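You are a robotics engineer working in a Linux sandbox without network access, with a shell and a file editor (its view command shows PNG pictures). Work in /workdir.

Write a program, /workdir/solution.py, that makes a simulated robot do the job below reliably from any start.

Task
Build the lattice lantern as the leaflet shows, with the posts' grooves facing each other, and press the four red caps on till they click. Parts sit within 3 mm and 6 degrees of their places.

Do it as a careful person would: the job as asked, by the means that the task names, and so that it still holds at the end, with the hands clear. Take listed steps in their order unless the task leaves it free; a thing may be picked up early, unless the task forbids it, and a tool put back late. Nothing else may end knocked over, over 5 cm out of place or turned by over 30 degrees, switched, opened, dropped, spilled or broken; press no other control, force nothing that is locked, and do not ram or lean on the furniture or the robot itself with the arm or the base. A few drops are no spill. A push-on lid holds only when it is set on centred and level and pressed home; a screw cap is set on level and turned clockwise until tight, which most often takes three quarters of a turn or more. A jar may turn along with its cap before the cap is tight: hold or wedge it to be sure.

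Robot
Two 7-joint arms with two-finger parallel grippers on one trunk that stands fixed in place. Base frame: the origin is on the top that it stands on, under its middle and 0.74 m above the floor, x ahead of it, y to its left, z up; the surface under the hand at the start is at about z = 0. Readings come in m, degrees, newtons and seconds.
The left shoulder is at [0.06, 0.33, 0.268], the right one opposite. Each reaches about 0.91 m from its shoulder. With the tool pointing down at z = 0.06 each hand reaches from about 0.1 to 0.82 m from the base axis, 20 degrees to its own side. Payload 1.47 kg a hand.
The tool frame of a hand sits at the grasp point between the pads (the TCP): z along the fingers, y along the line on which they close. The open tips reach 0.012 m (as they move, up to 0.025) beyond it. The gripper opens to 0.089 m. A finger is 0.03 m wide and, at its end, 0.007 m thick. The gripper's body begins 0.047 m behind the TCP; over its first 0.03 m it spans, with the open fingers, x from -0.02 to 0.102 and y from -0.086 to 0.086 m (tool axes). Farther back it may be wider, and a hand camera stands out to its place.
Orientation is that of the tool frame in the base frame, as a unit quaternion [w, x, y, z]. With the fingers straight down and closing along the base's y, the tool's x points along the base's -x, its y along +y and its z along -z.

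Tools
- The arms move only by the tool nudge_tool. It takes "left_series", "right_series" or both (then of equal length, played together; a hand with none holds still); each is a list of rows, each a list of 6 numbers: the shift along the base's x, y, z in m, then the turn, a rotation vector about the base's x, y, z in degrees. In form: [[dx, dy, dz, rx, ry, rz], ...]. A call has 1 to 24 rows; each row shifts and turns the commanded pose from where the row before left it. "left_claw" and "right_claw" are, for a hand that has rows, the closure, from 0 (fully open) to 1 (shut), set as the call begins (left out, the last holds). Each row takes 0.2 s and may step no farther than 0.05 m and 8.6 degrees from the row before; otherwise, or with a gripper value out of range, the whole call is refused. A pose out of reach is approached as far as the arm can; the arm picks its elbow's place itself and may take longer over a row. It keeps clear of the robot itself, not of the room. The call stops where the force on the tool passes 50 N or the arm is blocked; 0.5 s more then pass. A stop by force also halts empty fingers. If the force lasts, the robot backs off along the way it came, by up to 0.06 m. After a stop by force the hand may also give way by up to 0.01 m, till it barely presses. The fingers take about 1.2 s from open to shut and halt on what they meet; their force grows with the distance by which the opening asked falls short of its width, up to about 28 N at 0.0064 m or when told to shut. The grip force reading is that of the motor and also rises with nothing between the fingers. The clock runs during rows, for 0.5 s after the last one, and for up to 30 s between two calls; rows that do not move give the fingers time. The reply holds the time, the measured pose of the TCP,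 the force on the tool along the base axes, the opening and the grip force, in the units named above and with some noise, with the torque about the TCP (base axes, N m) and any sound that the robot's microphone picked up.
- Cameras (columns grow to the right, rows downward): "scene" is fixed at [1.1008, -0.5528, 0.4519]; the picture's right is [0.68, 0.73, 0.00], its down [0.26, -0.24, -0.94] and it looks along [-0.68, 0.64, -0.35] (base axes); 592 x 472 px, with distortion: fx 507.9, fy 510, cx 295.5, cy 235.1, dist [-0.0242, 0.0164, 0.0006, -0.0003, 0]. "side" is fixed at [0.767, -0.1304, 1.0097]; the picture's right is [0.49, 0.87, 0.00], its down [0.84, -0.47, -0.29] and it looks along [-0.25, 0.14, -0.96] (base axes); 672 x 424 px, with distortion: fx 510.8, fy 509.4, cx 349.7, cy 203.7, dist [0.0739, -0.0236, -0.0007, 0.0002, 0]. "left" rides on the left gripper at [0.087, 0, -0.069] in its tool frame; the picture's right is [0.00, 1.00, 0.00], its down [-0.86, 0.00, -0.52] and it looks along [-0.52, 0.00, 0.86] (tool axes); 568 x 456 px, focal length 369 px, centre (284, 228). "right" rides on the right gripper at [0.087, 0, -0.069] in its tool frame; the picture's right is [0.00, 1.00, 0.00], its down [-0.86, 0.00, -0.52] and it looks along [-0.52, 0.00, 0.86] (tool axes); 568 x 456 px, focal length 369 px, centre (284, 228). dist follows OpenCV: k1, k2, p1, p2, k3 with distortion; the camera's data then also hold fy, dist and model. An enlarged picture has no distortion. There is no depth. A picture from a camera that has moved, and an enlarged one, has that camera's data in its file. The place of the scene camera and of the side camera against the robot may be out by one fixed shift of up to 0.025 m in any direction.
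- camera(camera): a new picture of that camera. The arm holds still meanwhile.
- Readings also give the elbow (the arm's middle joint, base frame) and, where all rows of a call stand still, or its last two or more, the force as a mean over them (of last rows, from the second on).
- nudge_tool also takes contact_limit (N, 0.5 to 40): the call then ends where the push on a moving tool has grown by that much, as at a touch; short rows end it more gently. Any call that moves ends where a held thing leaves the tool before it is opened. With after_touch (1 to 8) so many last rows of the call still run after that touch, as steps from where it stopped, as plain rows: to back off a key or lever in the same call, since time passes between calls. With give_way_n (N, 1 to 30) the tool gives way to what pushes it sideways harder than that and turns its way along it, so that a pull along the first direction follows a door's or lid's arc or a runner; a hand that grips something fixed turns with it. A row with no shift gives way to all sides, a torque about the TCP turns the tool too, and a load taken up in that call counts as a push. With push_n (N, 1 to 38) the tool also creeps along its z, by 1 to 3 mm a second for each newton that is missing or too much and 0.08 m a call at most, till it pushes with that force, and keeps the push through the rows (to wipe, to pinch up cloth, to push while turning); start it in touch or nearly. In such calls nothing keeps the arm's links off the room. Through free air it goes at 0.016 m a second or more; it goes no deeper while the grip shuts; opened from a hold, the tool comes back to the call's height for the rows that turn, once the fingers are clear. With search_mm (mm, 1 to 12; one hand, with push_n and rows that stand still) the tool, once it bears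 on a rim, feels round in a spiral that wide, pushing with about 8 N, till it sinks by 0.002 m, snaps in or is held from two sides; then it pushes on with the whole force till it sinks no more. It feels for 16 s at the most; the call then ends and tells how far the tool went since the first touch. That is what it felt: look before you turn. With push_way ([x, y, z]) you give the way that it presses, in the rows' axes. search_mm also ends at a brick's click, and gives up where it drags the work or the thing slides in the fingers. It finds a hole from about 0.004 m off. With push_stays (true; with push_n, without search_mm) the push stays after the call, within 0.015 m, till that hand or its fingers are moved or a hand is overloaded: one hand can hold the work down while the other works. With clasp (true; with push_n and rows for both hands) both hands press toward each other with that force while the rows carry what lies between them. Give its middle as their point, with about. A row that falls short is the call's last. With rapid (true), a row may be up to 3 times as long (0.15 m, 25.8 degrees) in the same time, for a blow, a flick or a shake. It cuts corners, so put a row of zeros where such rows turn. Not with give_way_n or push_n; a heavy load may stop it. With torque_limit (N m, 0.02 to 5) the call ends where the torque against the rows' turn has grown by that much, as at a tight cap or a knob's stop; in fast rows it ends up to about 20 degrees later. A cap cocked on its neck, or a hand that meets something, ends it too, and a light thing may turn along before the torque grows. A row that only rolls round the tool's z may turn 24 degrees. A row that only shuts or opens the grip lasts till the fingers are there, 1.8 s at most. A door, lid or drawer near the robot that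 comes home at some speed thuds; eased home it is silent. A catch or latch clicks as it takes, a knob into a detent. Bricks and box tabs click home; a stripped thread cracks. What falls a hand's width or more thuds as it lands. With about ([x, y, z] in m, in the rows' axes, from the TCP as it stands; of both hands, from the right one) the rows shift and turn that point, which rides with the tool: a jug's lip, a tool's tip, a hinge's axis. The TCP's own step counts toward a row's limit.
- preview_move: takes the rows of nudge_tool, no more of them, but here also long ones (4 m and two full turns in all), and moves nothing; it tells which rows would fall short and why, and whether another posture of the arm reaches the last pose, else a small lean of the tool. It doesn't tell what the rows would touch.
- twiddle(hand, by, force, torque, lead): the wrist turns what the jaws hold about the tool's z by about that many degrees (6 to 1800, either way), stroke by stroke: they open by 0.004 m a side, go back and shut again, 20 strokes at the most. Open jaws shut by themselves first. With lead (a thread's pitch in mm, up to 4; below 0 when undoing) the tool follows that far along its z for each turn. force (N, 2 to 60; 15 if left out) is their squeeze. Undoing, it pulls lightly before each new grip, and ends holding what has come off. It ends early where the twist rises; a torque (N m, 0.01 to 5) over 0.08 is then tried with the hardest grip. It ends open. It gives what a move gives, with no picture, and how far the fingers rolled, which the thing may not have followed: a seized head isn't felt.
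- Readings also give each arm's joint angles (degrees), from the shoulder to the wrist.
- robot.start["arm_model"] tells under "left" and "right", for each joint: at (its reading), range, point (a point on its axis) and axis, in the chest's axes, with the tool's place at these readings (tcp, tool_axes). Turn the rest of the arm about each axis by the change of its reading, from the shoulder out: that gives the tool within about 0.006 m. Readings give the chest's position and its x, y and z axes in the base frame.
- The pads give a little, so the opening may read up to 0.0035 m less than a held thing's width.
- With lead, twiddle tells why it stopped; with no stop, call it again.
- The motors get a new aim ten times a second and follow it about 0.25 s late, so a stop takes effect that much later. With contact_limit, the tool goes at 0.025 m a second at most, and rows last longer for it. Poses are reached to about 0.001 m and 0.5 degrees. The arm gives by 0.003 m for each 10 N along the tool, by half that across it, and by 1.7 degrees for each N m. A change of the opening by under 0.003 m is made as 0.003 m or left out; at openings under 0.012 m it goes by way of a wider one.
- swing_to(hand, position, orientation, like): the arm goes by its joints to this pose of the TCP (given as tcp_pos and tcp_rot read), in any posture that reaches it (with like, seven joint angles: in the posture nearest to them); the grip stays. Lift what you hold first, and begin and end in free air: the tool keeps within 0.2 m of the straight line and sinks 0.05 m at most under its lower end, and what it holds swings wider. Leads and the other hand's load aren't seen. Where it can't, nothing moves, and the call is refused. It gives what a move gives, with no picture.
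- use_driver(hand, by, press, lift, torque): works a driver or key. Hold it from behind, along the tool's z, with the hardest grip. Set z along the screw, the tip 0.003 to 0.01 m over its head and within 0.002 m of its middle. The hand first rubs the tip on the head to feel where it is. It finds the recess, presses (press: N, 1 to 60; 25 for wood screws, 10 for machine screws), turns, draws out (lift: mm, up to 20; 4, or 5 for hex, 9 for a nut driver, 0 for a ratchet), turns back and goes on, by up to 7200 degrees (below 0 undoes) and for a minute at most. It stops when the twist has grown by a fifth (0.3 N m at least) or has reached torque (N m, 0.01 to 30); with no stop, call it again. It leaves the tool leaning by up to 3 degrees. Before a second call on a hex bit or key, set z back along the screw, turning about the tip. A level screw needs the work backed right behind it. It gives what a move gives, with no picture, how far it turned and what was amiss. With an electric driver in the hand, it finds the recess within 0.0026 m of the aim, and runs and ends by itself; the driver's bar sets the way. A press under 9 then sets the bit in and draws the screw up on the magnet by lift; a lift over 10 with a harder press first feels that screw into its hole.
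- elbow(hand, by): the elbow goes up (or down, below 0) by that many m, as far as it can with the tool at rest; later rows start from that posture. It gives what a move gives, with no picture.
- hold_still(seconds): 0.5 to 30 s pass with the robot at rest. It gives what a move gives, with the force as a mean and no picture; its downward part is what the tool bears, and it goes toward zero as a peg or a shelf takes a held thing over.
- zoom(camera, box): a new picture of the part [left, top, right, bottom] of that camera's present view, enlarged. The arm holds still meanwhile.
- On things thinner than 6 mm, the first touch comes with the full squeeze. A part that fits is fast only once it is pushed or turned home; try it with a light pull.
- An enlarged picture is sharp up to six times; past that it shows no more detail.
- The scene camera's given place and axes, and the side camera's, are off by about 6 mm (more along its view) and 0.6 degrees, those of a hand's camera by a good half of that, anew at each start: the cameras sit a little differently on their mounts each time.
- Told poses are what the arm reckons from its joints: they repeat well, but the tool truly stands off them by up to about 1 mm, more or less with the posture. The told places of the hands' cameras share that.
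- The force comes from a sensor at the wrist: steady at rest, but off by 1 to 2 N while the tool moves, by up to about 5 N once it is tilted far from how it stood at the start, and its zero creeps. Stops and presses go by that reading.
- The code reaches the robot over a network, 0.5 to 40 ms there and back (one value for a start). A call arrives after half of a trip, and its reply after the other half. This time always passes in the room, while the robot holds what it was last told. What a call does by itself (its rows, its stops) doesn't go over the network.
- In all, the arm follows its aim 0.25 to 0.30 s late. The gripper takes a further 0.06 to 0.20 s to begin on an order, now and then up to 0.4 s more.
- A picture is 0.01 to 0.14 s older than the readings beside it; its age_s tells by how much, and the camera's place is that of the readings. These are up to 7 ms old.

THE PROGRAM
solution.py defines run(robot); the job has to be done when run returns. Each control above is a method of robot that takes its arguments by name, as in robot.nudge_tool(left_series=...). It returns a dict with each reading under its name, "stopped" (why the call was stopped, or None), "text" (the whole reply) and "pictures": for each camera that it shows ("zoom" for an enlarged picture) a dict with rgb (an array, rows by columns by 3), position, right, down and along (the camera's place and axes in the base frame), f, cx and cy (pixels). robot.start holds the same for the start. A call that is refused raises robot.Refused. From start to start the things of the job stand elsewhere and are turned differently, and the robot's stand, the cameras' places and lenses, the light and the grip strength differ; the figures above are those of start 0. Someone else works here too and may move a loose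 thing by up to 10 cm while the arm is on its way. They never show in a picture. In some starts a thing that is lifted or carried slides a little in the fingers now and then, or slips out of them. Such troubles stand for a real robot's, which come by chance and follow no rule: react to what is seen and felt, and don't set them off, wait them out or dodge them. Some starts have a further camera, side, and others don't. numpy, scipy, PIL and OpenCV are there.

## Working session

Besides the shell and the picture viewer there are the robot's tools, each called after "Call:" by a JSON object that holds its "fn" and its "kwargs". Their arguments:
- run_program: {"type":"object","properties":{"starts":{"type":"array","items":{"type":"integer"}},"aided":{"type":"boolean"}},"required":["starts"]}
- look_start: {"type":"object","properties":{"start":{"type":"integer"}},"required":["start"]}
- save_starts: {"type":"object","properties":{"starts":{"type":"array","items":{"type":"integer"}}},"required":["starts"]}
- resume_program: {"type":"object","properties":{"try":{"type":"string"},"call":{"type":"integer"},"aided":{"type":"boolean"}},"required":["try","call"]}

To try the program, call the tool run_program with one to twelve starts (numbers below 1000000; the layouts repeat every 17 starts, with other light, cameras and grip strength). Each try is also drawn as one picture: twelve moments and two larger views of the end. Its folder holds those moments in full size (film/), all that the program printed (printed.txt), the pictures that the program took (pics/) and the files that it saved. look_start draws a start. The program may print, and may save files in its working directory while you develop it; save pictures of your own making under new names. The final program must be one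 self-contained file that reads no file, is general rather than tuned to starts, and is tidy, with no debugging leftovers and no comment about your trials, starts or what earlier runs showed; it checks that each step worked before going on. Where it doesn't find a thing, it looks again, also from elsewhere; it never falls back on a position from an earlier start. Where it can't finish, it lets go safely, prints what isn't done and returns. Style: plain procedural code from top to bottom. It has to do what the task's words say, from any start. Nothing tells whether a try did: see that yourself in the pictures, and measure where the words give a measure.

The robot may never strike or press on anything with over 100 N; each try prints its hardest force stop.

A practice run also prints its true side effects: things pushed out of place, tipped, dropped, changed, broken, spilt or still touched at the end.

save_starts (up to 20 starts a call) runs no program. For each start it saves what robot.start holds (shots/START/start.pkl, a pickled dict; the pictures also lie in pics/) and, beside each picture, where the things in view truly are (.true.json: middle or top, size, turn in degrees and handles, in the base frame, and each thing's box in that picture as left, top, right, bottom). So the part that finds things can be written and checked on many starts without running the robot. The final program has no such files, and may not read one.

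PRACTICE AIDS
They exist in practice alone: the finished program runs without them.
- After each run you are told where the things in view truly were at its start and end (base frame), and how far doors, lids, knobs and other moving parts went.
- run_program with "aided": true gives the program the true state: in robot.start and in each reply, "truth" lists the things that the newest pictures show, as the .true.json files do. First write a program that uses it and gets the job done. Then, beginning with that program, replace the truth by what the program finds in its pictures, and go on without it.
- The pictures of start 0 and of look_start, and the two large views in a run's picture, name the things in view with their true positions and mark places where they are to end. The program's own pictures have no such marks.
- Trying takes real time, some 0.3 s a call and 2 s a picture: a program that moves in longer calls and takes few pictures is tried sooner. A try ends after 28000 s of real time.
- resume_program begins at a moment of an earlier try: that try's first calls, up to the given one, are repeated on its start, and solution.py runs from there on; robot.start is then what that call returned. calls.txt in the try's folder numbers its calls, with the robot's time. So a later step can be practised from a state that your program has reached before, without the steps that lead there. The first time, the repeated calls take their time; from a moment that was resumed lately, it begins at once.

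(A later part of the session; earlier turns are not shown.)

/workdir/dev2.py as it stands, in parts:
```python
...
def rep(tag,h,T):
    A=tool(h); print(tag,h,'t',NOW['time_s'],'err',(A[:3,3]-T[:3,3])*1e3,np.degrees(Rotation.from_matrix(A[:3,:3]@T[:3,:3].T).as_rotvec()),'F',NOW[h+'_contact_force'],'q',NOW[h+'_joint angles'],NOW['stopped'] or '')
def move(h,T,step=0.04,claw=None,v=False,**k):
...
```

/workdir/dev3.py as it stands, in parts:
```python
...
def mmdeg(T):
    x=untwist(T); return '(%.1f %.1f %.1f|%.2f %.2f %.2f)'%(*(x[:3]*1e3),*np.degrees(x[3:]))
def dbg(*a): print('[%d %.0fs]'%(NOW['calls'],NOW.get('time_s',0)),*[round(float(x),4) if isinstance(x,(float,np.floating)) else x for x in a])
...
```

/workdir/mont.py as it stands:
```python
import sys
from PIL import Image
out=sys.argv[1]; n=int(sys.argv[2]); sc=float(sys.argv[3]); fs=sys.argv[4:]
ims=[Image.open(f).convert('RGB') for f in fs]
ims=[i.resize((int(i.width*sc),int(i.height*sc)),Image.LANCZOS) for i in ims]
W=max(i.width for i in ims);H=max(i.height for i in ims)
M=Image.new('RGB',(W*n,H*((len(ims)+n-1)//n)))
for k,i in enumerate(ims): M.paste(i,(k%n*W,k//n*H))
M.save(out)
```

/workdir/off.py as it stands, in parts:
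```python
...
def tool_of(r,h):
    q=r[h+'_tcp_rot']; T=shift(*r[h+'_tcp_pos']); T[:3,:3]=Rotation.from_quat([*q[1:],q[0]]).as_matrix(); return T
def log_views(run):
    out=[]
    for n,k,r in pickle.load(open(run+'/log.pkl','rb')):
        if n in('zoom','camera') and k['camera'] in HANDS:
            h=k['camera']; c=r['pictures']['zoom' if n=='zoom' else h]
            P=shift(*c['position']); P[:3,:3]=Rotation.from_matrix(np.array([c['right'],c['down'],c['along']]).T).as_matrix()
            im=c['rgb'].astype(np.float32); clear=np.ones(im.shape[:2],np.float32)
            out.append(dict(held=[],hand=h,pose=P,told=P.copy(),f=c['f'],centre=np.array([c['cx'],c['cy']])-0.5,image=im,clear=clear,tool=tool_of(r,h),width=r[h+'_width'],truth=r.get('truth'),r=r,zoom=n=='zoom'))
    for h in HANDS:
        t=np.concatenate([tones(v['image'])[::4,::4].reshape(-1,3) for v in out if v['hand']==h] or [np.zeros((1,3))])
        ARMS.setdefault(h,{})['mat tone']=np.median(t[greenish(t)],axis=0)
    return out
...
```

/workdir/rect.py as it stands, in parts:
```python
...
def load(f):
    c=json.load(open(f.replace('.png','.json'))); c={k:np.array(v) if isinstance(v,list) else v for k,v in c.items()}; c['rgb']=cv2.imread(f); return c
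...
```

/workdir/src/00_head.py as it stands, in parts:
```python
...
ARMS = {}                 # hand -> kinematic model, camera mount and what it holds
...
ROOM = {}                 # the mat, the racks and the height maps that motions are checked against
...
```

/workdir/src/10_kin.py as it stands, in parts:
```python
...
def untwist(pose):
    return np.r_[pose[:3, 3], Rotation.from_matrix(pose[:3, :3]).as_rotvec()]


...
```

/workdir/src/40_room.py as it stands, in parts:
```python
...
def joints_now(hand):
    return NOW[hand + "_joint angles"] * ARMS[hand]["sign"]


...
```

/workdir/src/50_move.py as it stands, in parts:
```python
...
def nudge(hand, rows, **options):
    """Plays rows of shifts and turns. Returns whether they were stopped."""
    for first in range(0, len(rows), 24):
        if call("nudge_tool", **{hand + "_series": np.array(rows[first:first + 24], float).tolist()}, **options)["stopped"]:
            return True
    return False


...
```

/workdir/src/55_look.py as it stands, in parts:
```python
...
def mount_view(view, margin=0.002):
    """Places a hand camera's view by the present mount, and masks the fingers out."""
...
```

Call:
{"fn": "run_program", "kwargs": {"starts": [1,13]}}

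```text
start 1: the program ran to its end; ended at 69 s after 51 calls; force stops 0; side effects: none; picture: runs/010_start1/film.png
truly, at the start (base frame, m): oak lantern base middle [0.425, 0.02, 0.029], turned 90.0 degrees; red candle cup middle [0.623, -0.314, 0.024], turned -145.0 degrees; battery candle middle [0.579, 0.143, 0.037], turned -99.0 degrees; grooved walnut post middle [0.546, -0.305, 0.096], turned 90.0 degrees; lattice panel middle [0.492, 0.325, 0.064], turned 90.0 degrees; maple rail middle [0.32, 0.162, 0.022], turned -137.0 degrees; grooved walnut post middle [0.492, -0.305, 0.096], turned 90.0 degrees; lattice panel middle [0.444, 0.325, 0.064], turned 90.0 degrees; maple rail middle [0.404, 0.21, 0.022], turned -105.0 degrees; grooved walnut post middle [0.438, -0.305, 0.096], turned 90.0 degrees; lattice panel middle [0.396, 0.325, 0.064], turned 90.0 degrees; maple rail middle [0.444, 0.185, 0.022], turned 90.0 degrees; grooved walnut post middle [0.384, -0.305, 0.096], turned 90.0 degrees; lattice panel middle [0.348, 0.325, 0.064], turned 90.0 degrees; maple rail middle [0.492, 0.185, 0.022], turned 90.0 degrees; oak top frame middle [0.41, -0.163, 0.017], turned 90.0 degrees
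truly, at the end (base frame, m): oak lantern base middle [0.425, 0.02, 0.029], turned 90.0 degrees; red candle cup middle [0.623, -0.314, 0.024], turned -145.0 degrees; battery candle middle [0.579, 0.143, 0.037], turned -99.0 degrees; grooved walnut post middle [0.546, -0.305, 0.096], turned 90.0 degrees; lattice panel middle [0.492, 0.325, 0.064], turned 90.0 degrees; maple rail middle [0.32, 0.162, 0.022], turned -137.0 degrees; grooved walnut post middle [0.492, -0.305, 0.096], turned 90.0 degrees; lattice panel middle [0.444, 0.325, 0.064], turned 90.0 degrees; maple rail middle [0.404, 0.21, 0.022], turned -105.0 degrees; grooved walnut post middle [0.438, -0.305, 0.096], turned 90.0 degrees; lattice panel middle [0.396, 0.325, 0.064], turned 90.0 degrees; maple rail middle [0.444, 0.185, 0.022], turned 90.0 degrees; grooved walnut post middle [0.384, -0.305, 0.096], turned 90.0 degrees; lattice panel middle [0.348, 0.325, 0.064], turned 90.0 degrees; maple rail middle [0.492, 0.185, 0.022], turned 90.0 degrees; oak top frame middle [0.41, -0.163, 0.017], turned 90.0 degrees
1 36s] stock base 1 of 1 (426.3 22.2 13.0|0.08 0.54 0.15)
[31 36s]    found post 1.53 0
[31 36s]    found post 1.38 0
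[31 36s]    found post 1.36 0
[31 36s]    found post 1.1 0
[31 36s]    found post 0.84 0
[31 36s] stock post 4 of 4 (491.1 -306.7 28.6|-1.15 2.04 74.98) (389.9 -301.0 32.5|-0.28 -0.13 69.25) (441.8 -307.3 30.7|-0.47 1.10 67.59) (545.0 -300.3 28.9|0.47 -0.56 61.36)
[31 36s]    found panel 1.6 0
[31 36s]    found panel 1.57 0
[31 36s]    found panel 1.38 0
[31 36s]    found panel 0.89 0
[31 36s] stock panel 4 of 4 (496.3 324.8 13.8|-0.42 0.49 90.41) (446.5 325.8 12.2|1.38 0.48 90.53) (399.0 325.5 15.4|1.59 0.49 90.09) (375.7 346.5 11.4|-1.50 -0.27 132.98)
[31 36s] stock leaflet 0 of 1
[49 66s] calibrated right 6 6 0.6635 (3.2 5.4 2.3|0.50 -0.13 -0.16) part (409.4 -162.9 11.8|0.02 0.07 0.30)
[51 69s] REFUSED swing_to it found no way there; nothing moved
Traceback (most recent call last):
  File "solution.py", line 1027, in run
    try: _run(robot)
         ~~~~^^^^^^^
  File "solution.py", line 991, in run
    get_ready(robot)
    ~~~~~~~~~^^^^^^^
  File "solution.py", line 983, in get_ready
    calibrate(hand, min(boards, key=lambda part: norm(part["pose"][:3, 3] - ARMS[hand]["point"][0])))
    ~~~~~~~~~^^^^^^^^^^^^^^^^^^^^^^^^^^^^^^^^^^^^^^^^^^^^^^^^^^^^^^^^^^^^^^^^^^^^^^^^^^^^^^^^^^^^^^^^
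  File "solution.py", line 919, in calibrate
    views = [snap_from([(hand, aimed(hand, middle, distance, outward + yaw, pitch)) for distance in (0.29, 0.35)])
             ~~~~~~~~~^^^^^^^^^^^^^^^^^^^^^^^^^^^^^^^^^^^^^^^^^^^^^^^^^^^^^^^^^^^^^^^^^^^^^^^^^^^^^^^^^^^^^^^^^^^^
  File "solution.py", line 898, in snap_from
    travel(hand, pose)
    ~~~~~~^^^^^^^^^^^^
  File "solution.py", line 817, in travel
    if call("swing_to", hand=hand, position=goal[:3, 3].tolist(), orientation=[w, x, y, z],
       ~~~~^^^^^^^^^^^^^^^^^^^^^^^^^^^^^^^^^^^^^^^^^^^^^^^^^^^^^^^^^^^^^^^^^^^^^^^^^^^^^^^^
  File "solution.py", line 1003, in call
    try: r=_call(name,**k)
           ~~~~~^^^^^^^^^^
  File "solution.py", line 772, in call
    reply = getattr(NOW["robot"], name)(**arguments)
Refused: it found no way there; nothing moved

real 71 cpu 9 calls 51 sim 69.3

start 13: the program ran to its end; ended at 74 s after 53 calls; force stops 0; side effects: none; picture: runs/010_start13/film.png
truly, at the start (base frame, m): oak lantern base middle [0.456, 0.067, 0.029], turned 45.0 degrees; red candle cup middle [0.443, -0.214, 0.024], turned 142.0 degrees; battery candle middle [0.509, -0.134, 0.037], turned -78.0 degrees; grooved walnut post middle [0.312, -0.248, 0.096], turned 45.0 degrees; lattice panel middle [0.719, 0.235, 0.064], turned 45.0 degrees; maple rail middle [0.549, 0.404, 0.01], turned 88.0 degrees; grooved walnut post middle [0.274, -0.21, 0.096], turned 45.0 degrees; lattice panel middle [0.685, 0.269, 0.064], turned 45.0 degrees; maple rail middle [0.552, 0.204, 0.022], turned 45.0 degrees; grooved walnut post middle [0.235, -0.172, 0.096], turned 45.0 degrees; lattice panel middle [0.651, 0.303, 0.064], turned 45.0 degrees; maple rail middle [0.586, 0.17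, 0.022], turned 45.0 degrees; grooved walnut post middle [0.197, -0.134, 0.096], turned 45.0 degrees; lattice panel middle [0.617, 0.337, 0.064], turned 45.0 degrees; maple rail middle [0.615, 0.11, 0.022], turned 84.0 degrees; oak top frame middle [0.316, -0.052, 0.017], turned 45.0 degrees
truly, at the end (base frame, m): oak lantern base middle [0.456, 0.067, 0.029], turned 45.0 degrees; red candle cup middle [0.443, -0.214, 0.024], turned 142.0 degrees; battery candle middle [0.509, -0.134, 0.037], turned -78.0 degrees; grooved walnut post middle [0.312, -0.248, 0.096], turned 45.0 degrees; lattice panel middle [0.719, 0.235, 0.064], turned 45.0 degrees; maple rail middle [0.549, 0.404, 0.01], turned 88.0 degrees; grooved walnut post middle [0.274, -0.21, 0.096], turned 45.0 degrees; lattice panel middle [0.685, 0.269, 0.064], turned 45.0 degrees; maple rail middle [0.552, 0.204, 0.022], turned 45.0 degrees; grooved walnut post middle [0.235, -0.172, 0.096], turned 45.0 degrees; lattice panel middle [0.651, 0.303, 0.064], turned 45.0 degrees; maple rail middle [0.586, 0.17, 0.022], turned 45.0 degrees; grooved walnut post middle [0.197, -0.134, 0.096], turned 45.0 degrees; lattice panel middle [0.617, 0.337, 0.064], turned 45.0 degrees; maple rail middle [0.615, 0.11, 0.022], turned 84.0 degrees; oak top frame middle [0.316, -0.052, 0.017], turned 45.0 degrees
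[31 34s]    found frame 1.75 0
[31 34s]    found frame 1.38 0
[31 34s]    found frame 0.93 0
[31 34s] stock frame 1 of 1 (314.2 -56.7 5.5|-1.58 2.09 45.36)
[31 34s]    found base 1.64 0
[31 34s]    found base 1.05 0
[31 34s] stock base 1 of 1 (453.9 63.8 2.9|-0.52 -0.37 45.28)
[31 34s]    found post 1.54 0
[31 34s]    found post 1.45 0
[31 34s]    found post 1.32 0
[31 34s]    found post 1.27 0
[31 34s]    found post 0.84 0.2
[31 34s] stock post 4 of 4 (311.2 -252.9 33.1|0.17 0.61 -41.59) (234.3 -177.3 33.0|0.51 0.48 41.84) (192.0 -139.9 30.7|-0.35 0.05 -23.67) (272.6 -214.2 30.1|0.07 -1.27 27.24)
[31 34s]    found panel 1.59 0
[31 34s]    found panel 1.54 0
[31 34s]    found panel 1.31 0
[31 34s] stock panel 3 of 4 (717.8 233.5 0.2|0.76 0.14 45.28) (684.9 271.3 8.0|2.57 -0.92 45.10) (650.7 302.6 13.0|0.81 -0.02 45.06)
[31 34s]    found leaflet 1.0 0
[31 34s]    found leaflet 0.83 0
[31 34s] stock leaflet 1 of 1 (918.9 562.9 -0.7|0.56 0.88 45.90)
[51 67s] calibrated right 6 6 0.6128 (-2.9 3.6 -5.8|-0.10 -0.25 0.21) part (315.1 -51.5 12.9|-0.07 0.06 45.13)
[53 74s] STOPPED swing_to stopped (left hand): the arm was blocked (upper arm on something outside); the commanded pose is now the measured one
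Traceback (most recent call last):
  File "solution.py", line 1027, in run
    try: _run(robot)
         ~~~~^^^^^^^
  File "solution.py", line 991, in run
    get_ready(robot)
    ~~~~~~~~~^^^^^^^
  File "solution.py", line 983, in get_ready
    calibrate(hand, min(boards, key=lambda part: norm(part["pose"][:3, 3] - ARMS[hand]["point"][0])))
    ~~~~~~~~~^^^^^^^^^^^^^^^^^^^^^^^^^^^^^^^^^^^^^^^^^^^^^^^^^^^^^^^^^^^^^^^^^^^^^^^^^^^^^^^^^^^^^^^^
  File "solution.py", line 919, in calibrate
    views = [snap_from([(hand, aimed(hand, middle, distance, outward + yaw, pitch)) for distance in (0.29, 0.35)])
             ~~~~~~~~~^^^^^^^^^^^^^^^^^^^^^^^^^^^^^^^^^^^^^^^^^^^^^^^^^^^^^^^^^^^^^^^^^^^^^^^^^^^^^^^^^^^^^^^^^^^^
  File "solution.py", line 898, in snap_from
    travel(hand, pose)
    ~~~~~~^^^^^^^^^^^^
  File "solution.py", line 819, in travel
    raise Setback("the arm was stopped on its way")
<run_path>.Setback: the arm was stopped on its way

real 78 cpu 9 calls 53 sim 73.8
```

```bash
cd /workdir && head -12 runs/010_start1/printed.txt; cat > logv.py <<'EOF'
exec(open('/workdir/off.py').read())
def dbg(*a): print(*a)
def mmdeg(T):
    x=untwist(T); return '(%.1f %.1f %.1f|%.2f %.2f %.2f)'%(*(x[:3]*1e3),*np.degrees(x[3:]))
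def open_log(run):
    global LOG,RUN
    RUN=run if '/' in run else sorted(glob.glob('/workdir/runs/%s*'%run))[-1]
    LOG=pickle.load(open(RUN+'/log.pkl','rb')); ARMS.update(LOG['arms']); ROOM['mat']=LOG['mat']; _V.clear(); return LOG
_V={}
def picfile(n):
    fs=sorted(glob.glob(RUN+'/pics/*.png'),key=lambda f:int(f.split('/')[-1].split('_')[0])); fs=[f for f in fs if not f.split('/')[-1].startswith('000')]
    pics=[c[0] for c in LOG['calls'] if c[1] in('camera','zoom')]
    return fs[pics.index(n)+len(fs)-len(pics)]
def full(v):
    v=dict(v); v['image']=np.float32(cv2.imread(picfile(v['call']))[...,::-1])
    a=ARMS[v['hand']]; keep=a['mount']; a['mount']=inv(v['tool'])@v['pose']; mount_view(v); a['mount']=keep
    return v
def calls(a=0,b=10**9):
    for n,name,k,r in LOG['calls']:
        if a<=n<=b:
            h=k.get('hand') or k.get('camera') or ('left' if 'left_series' in k else 'right')
            s=''
            if name=='nudge_tool':
                R=np.array(k[h+'_series']); s='%d rows sum %s'%(len(R),np.r_[R.sum(0)[:3]*1e3,R.sum(0)[3:]].round(1).tolist())+''.join(' %s=%s'%(x,np.round(y,3)) for x,y in k.items() if 'series' not in x)
            if name=='swing_to': s='like %s'%np.round(k['like']).astype(int).tolist()
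            if h+'_tcp_pos' in r: s+=' -> %s F%s M%s w%.1f'%((np.array(r[h+'_tcp_pos'])*1e3).round(1).tolist(),r[h+'_contact_force'],r[h+'_moment'],r[h+'_width']*1e3)+(' q%s'%np.round(r[h+'_joint angles']).astype(int).tolist() if name=='swing_to' else '')
            print(n,name[:5],h[0],s,(r.get('stopped') or '')[-60:])
EOF
python - <<'EOF'
exec(open('/workdir/logv.py').read())
open_log('010_start13'); calls(0,60)
EOF
python mont.py v/a.png 4 0.75 $(ls runs/010_start1/pics/0[0-3]*.png | grep -v 000_ | head -8) $(ls runs/010_start13/pics/0[0-3]*.png | grep -v 000_| head -8)
```

```text
[31 36s]    found frame 1.69 0
[31 36s]    found frame 1.24 0
[31 36s] stock frame 1 of 1 (411.4 -160.8 13.4|-0.11 0.56 0.23)
[31 36s]    found base 1.66 0
[31 36s]    found base 0.92 0
[31 36s] stock base 1 of 1 (426.3 22.2 13.0|0.08 0.54 0.15)
[31 36s]    found post 1.53 0
[31 36s]    found post 1.38 0
[31 36s]    found post 1.36 0
[31 36s]    found post 1.1 0
[31 36s]    found post 0.84 0
[31 36s] stock post 4 of 4 (491.1 -306.7 28.6|-1.15 2.04 74.98) (389.9 -301.0 32.5|-0.28 -0.13 69.25) (441.8 -307.3 30.7|-0.47 1.10 67.59) (545.0 -300.3 28.9|0.47 -0.56 61.36)
1 nudge l 3 rows sum [0.0, 0.0, 51.3, 0.0, 0.0, 0.0] -> [409.7, 214.4, 379.8] F[-0.1, 0.4, -0.4] M[-0.05, -0.01, -0.01] w88.9 
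2 nudge r 3 rows sum [0.0, 0.0, 51.5, 0.0, 0.0, 0.0] -> [549.3, -329.4, 380.0] F[-0.1, 0.1, -0.3] M[-0.01, -0.01, -0.01] w88.9 
3 swing l like [33, -33, -30, 110, -16, 99, 10] -> [375.0, 407.7, 418.7] F[0.0, 0.0, 0.1] M[0.0, -0.01, -0.01] w88.9 q[33, -34, -30, 110, -16, 99, 10] 
4 swing r like [-45, -36, 0, 117, 0, 99, 0] -> [252.3, -522.9, 419.4] F[0.2, 0.1, -0.2] M[0.0, 0.03, 0.0] w88.9 q[-45, -36, 0, 117, 0, 99, 0] 
5 nudge l 1 rows sum [0.0, 0.0, 0.0, 0.0, 0.0, 0.0] left_claw=1.0 -> [375.2, 407.7, 418.5] F[0.2, 0.3, 0.0] M[-0.03, 0.02, 0.0] w0.0 
6 swing l like [14, 10, 0, 87, 4, 76, -32] -> [598.2, 176.8, 342.1] F[-0.2, 0.4, 0.1] M[-0.07, -0.01, -0.01] w0.0 q[15, 10, 0, 87, 4, 76, -32] 
7 nudge l 1 rows sum [0.0, 0.0, 0.0, 0.0, 0.0, 0.0] -> [597.9, 177.3, 342.6] F[0.0, 0.3, 0.0] M[-0.03, 0.0, 0.0] w0.0 
8 camer l  
9 swing l like [15, 0, 0, 106, 20, 48, -40] -> [610.4, 136.2, 356.2] F[-0.1, 0.3, 0.5] M[0.01, 0.03, -0.01] w0.0 q[14, 0, 1, 106, 20, 48, -40] 
10 nudge l 1 rows sum [0.0, 0.0, 0.0, 0.0, 0.0, 0.0] -> [610.1, 136.4, 356.1] F[-0.1, 0.4, 0.2] M[-0.01, 0.01, -0.02] w0.0 
11 camer l  
12 swing l like [11, 36, -30, 58, 45, 75, -64] -> [766.5, 320.9, 356.1] F[-0.2, -0.1, 0.2] M[0.04, -0.02, 0.01] w0.0 q[9, 36, -28, 58, 43, 74, -63] 
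13 nudge l 1 rows sum [0.0, 0.0, 0.0, 0.0, 0.0, 0.0] -> [766.4, 320.2, 356.5] F[-0.2, 0.4, 0.2] M[-0.02, 0.0, -0.02] w0.0 
14 camer l  
15 swing l like [12, 33, -30, 58, 28, 85, -59] -> [708.9, 348.9, 352.7] F[-0.2, 0.0, -0.1] M[0.0, 0.0, 0.0] w0.0 q[13, 32, -32, 60, 29, 84, -60] 
16 nudge l 1 rows sum [0.0, 0.0, 0.0, 0.0, 0.0, 0.0] -> [709.1, 349.4, 352.8] F[-0.2, 0.0, 0.0] M[0.02, -0.02, 0.0] w0.0 
17 camer l  
18 swing l like [33, -33, -30, 110, -16, 99, 10] -> [375.3, 407.9, 418.8] F[0.1, 0.1, 0.1] M[-0.01, 0.02, -0.01] w0.0 q[34, -33, -30, 110, -16, 99, 10] 
19 nudge r 1 rows sum [0.0, 0.0, 0.0, 0.0, 0.0, 0.0] right_claw=1.0 -> [252.4, -522.8, 419.4] F[0.1, -0.1, -0.2] M[0.01, 0.01, -0.01] w0.0 
20 swing r like [53, -3, 0, 104, -31, 85, 102] -> [426.4, -47.1, 356.0] F[-0.3, -0.1, -0.2] M[-0.01, -0.05, 0.02] w0.0 q[47, -3, 5, 104, -30, 85, 102] 
21 nudge r 1 rows sum [0.0, 0.0, 0.0, 0.0, 0.0, 0.0] -> [426.6, -47.6, 356.0] F[-0.2, -0.2, -0.2] M[0.01, -0.04, 0.02] w0.0 
22 camer r  
23 swing r like [46, -8, 0, 107, -8, 81, 93] -> [386.3, -35.4, 342.4] F[-0.3, -0.3, -0.2] M[0.04, -0.04, 0.01] w0.0 q[45, -8, 1, 107, -8, 81, 93] 
24 nudge r 1 rows sum [0.0, 0.0, 0.0, 0.0, 0.0, 0.0] -> [386.2, -35.1, 342.3] F[-0.1, -0.2, -0.1] M[0.03, -0.01, 0.01] w0.0 
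25 camer r  
26 swing r like [65, -44, 0, 133, -14, 96, 109] -> [214.1, -146.8, 352.7] F[-0.2, 0.3, -0.2] M[-0.05, -0.04, 0.0] w0.0 q[61, -44, 3, 133, -12, 95, 107] 
27 nudge r 1 rows sum [0.0, 0.0, 0.0, 0.0, 0.0, 0.0] -> [214.4, -146.5, 352.7] F[-0.1, 0.0, -0.1] M[-0.01, -0.02, 0.0] w0.0 
28 camer r  
29 swing r like [69, -48, 0, 138, -29, 102, 111] -> [243.0, -203.0, 356.0] F[-0.2, -0.1, -0.2] M[0.0, -0.04, 0.01] w0.0 q[64, -48, 3, 138, -27, 100, 108] 
30 nudge r 1 rows sum [0.0, 0.0, 0.0, 0.0, 0.0, 0.0] -> [243.1, -203.2, 356.0] F[0.0, 0.0, -0.2] M[-0.02, -0.02, 0.0] w0.0 
31 camer r  
32 swing r like [64, -48, 3, 110, -27, 100, 108] -> [247.8, -174.5, 549.5] F[-0.3, -0.5, -0.1] M[0.06, -0.05, 0.03] w0.0 q[64, -47, 3, 110, -27, 101, 108] 
33 swing r like [133, -70, -30, 157, 105, -76, -89] -> [273.8, -105.8, 300.4] F[0.0, -0.1, 0.0] M[0.02, 0.01, 0.0] w0.0 q[127, -67, -28, 157, 108, -70, -92] 
34 swing r like [133, -70, -30, 169, 105, -76, -89] -> [248.5, -127.5, 240.1] F[0.0, -0.2, -0.3] M[0.05, -0.01, 0.01] w0.0 q[127, -68, -27, 169, 108, -70, -91] 
35 nudge r 1 rows sum [0.0, 0.0, 0.0, 0.0, 0.0, 0.0] -> [248.5, -127.5, 240.1] F[0.0, 0.0, -0.1] M[0.03, 0.0, 0.0] w0.0 
36 camer r  
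37 swing r like [47, 3, 0, 120, 0, 62, 0] -> [367.9, 0.1, 183.5] F[-0.1, 0.1, -0.1] M[-0.01, -0.01, 0.0] w0.0 q[50, 3, -3, 120, 0, 62, 0] 
38 nudge r 1 rows sum [0.0, 0.0, 0.0, 0.0, 0.0, 0.0] -> [367.6, 0.5, 183.5] F[-0.2, 0.0, -0.2] M[0.0, -0.02, 0.0] w0.0 
39 camer r  
40 swing r like [46, -19, 0, 144, 12, 48, -54] -> [313.2, -32.2, 198.8] F[0.0, -0.1, -0.1] M[0.03, 0.0, 0.0] w0.0 q[46, -19, 0, 144, 12, 47, -54] 
41 nudge r 1 rows sum [0.0, 0.0, 0.0, 0.0, 0.0, 0.0] -> [313.5, -32.0, 198.8] F[0.0, -0.1, -0.2] M[0.04, 0.01, 0.0] w0.0 
42 camer r  
43 swing r like [47, -19, 0, 131, 10, 75, -129] -> [270.9, -50.0, 255.9] F[-0.1, 0.1, 0.1] M[0.0, -0.03, -0.01] w0.0 q[47, -18, -1, 130, 10, 76, -128] 
44 nudge r 1 rows sum [0.0, 0.0, 0.0, 0.0, 0.0, 0.0] -> [270.8, -50.1, 255.6] F[-0.2, 0.0, -0.1] M[0.0, -0.02, 0.0] w0.0 
45 camer r  
46 swing r like [48, -19, 0, 144, -12, 48, 54] -> [338.9, -55.7, 198.8] F[0.0, -0.3, 0.1] M[0.04, 0.0, 0.01] w0.0 q[46, -19, 3, 144, -10, 47, 53] 
47 nudge r 1 rows sum [0.0, 0.0, 0.0, 0.0, 0.0, 0.0] -> [338.9, -55.7, 198.9] F[0.0, -0.2, 0.0] M[0.02, 0.0, 0.0] w0.0 
48 camer r  
49 swing r like [47, -19, 0, 131, -10, 75, 129] -> [323.8, -99.5, 255.8] F[0.0, -0.2, -0.2] M[0.02, 0.0, -0.01] w0.0 q[45, -19, 2, 130, -9, 75, 128] 
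50 nudge r 1 rows sum [0.0, 0.0, 0.0, 0.0, 0.0, 0.0] -> [323.7, -99.3, 255.7] F[0.0, -0.2, -0.2] M[0.02, -0.01, 0.0] w0.0 
51 camer r  
52 swing r like [-45, -36, 0, 117, 0, 99, 0] -> [252.5, -522.7, 418.9] F[-0.1, 0.0, -0.2] M[0.0, -0.02, 0.0] w0.0 q[-45, -36, 0, 117, 0, 99, 0] 
53 swing l like [115, -39, -30, 156, 106, -39, -99] -> [331.3, -55.2, 364.9] F[-0.1, 0.3, 0.0] M[0.0, 0.03, 0.0] w0.0 q[86, -35, -23, 148, 70, -1, -75] mething outside); the commanded pose is now the measured one
```

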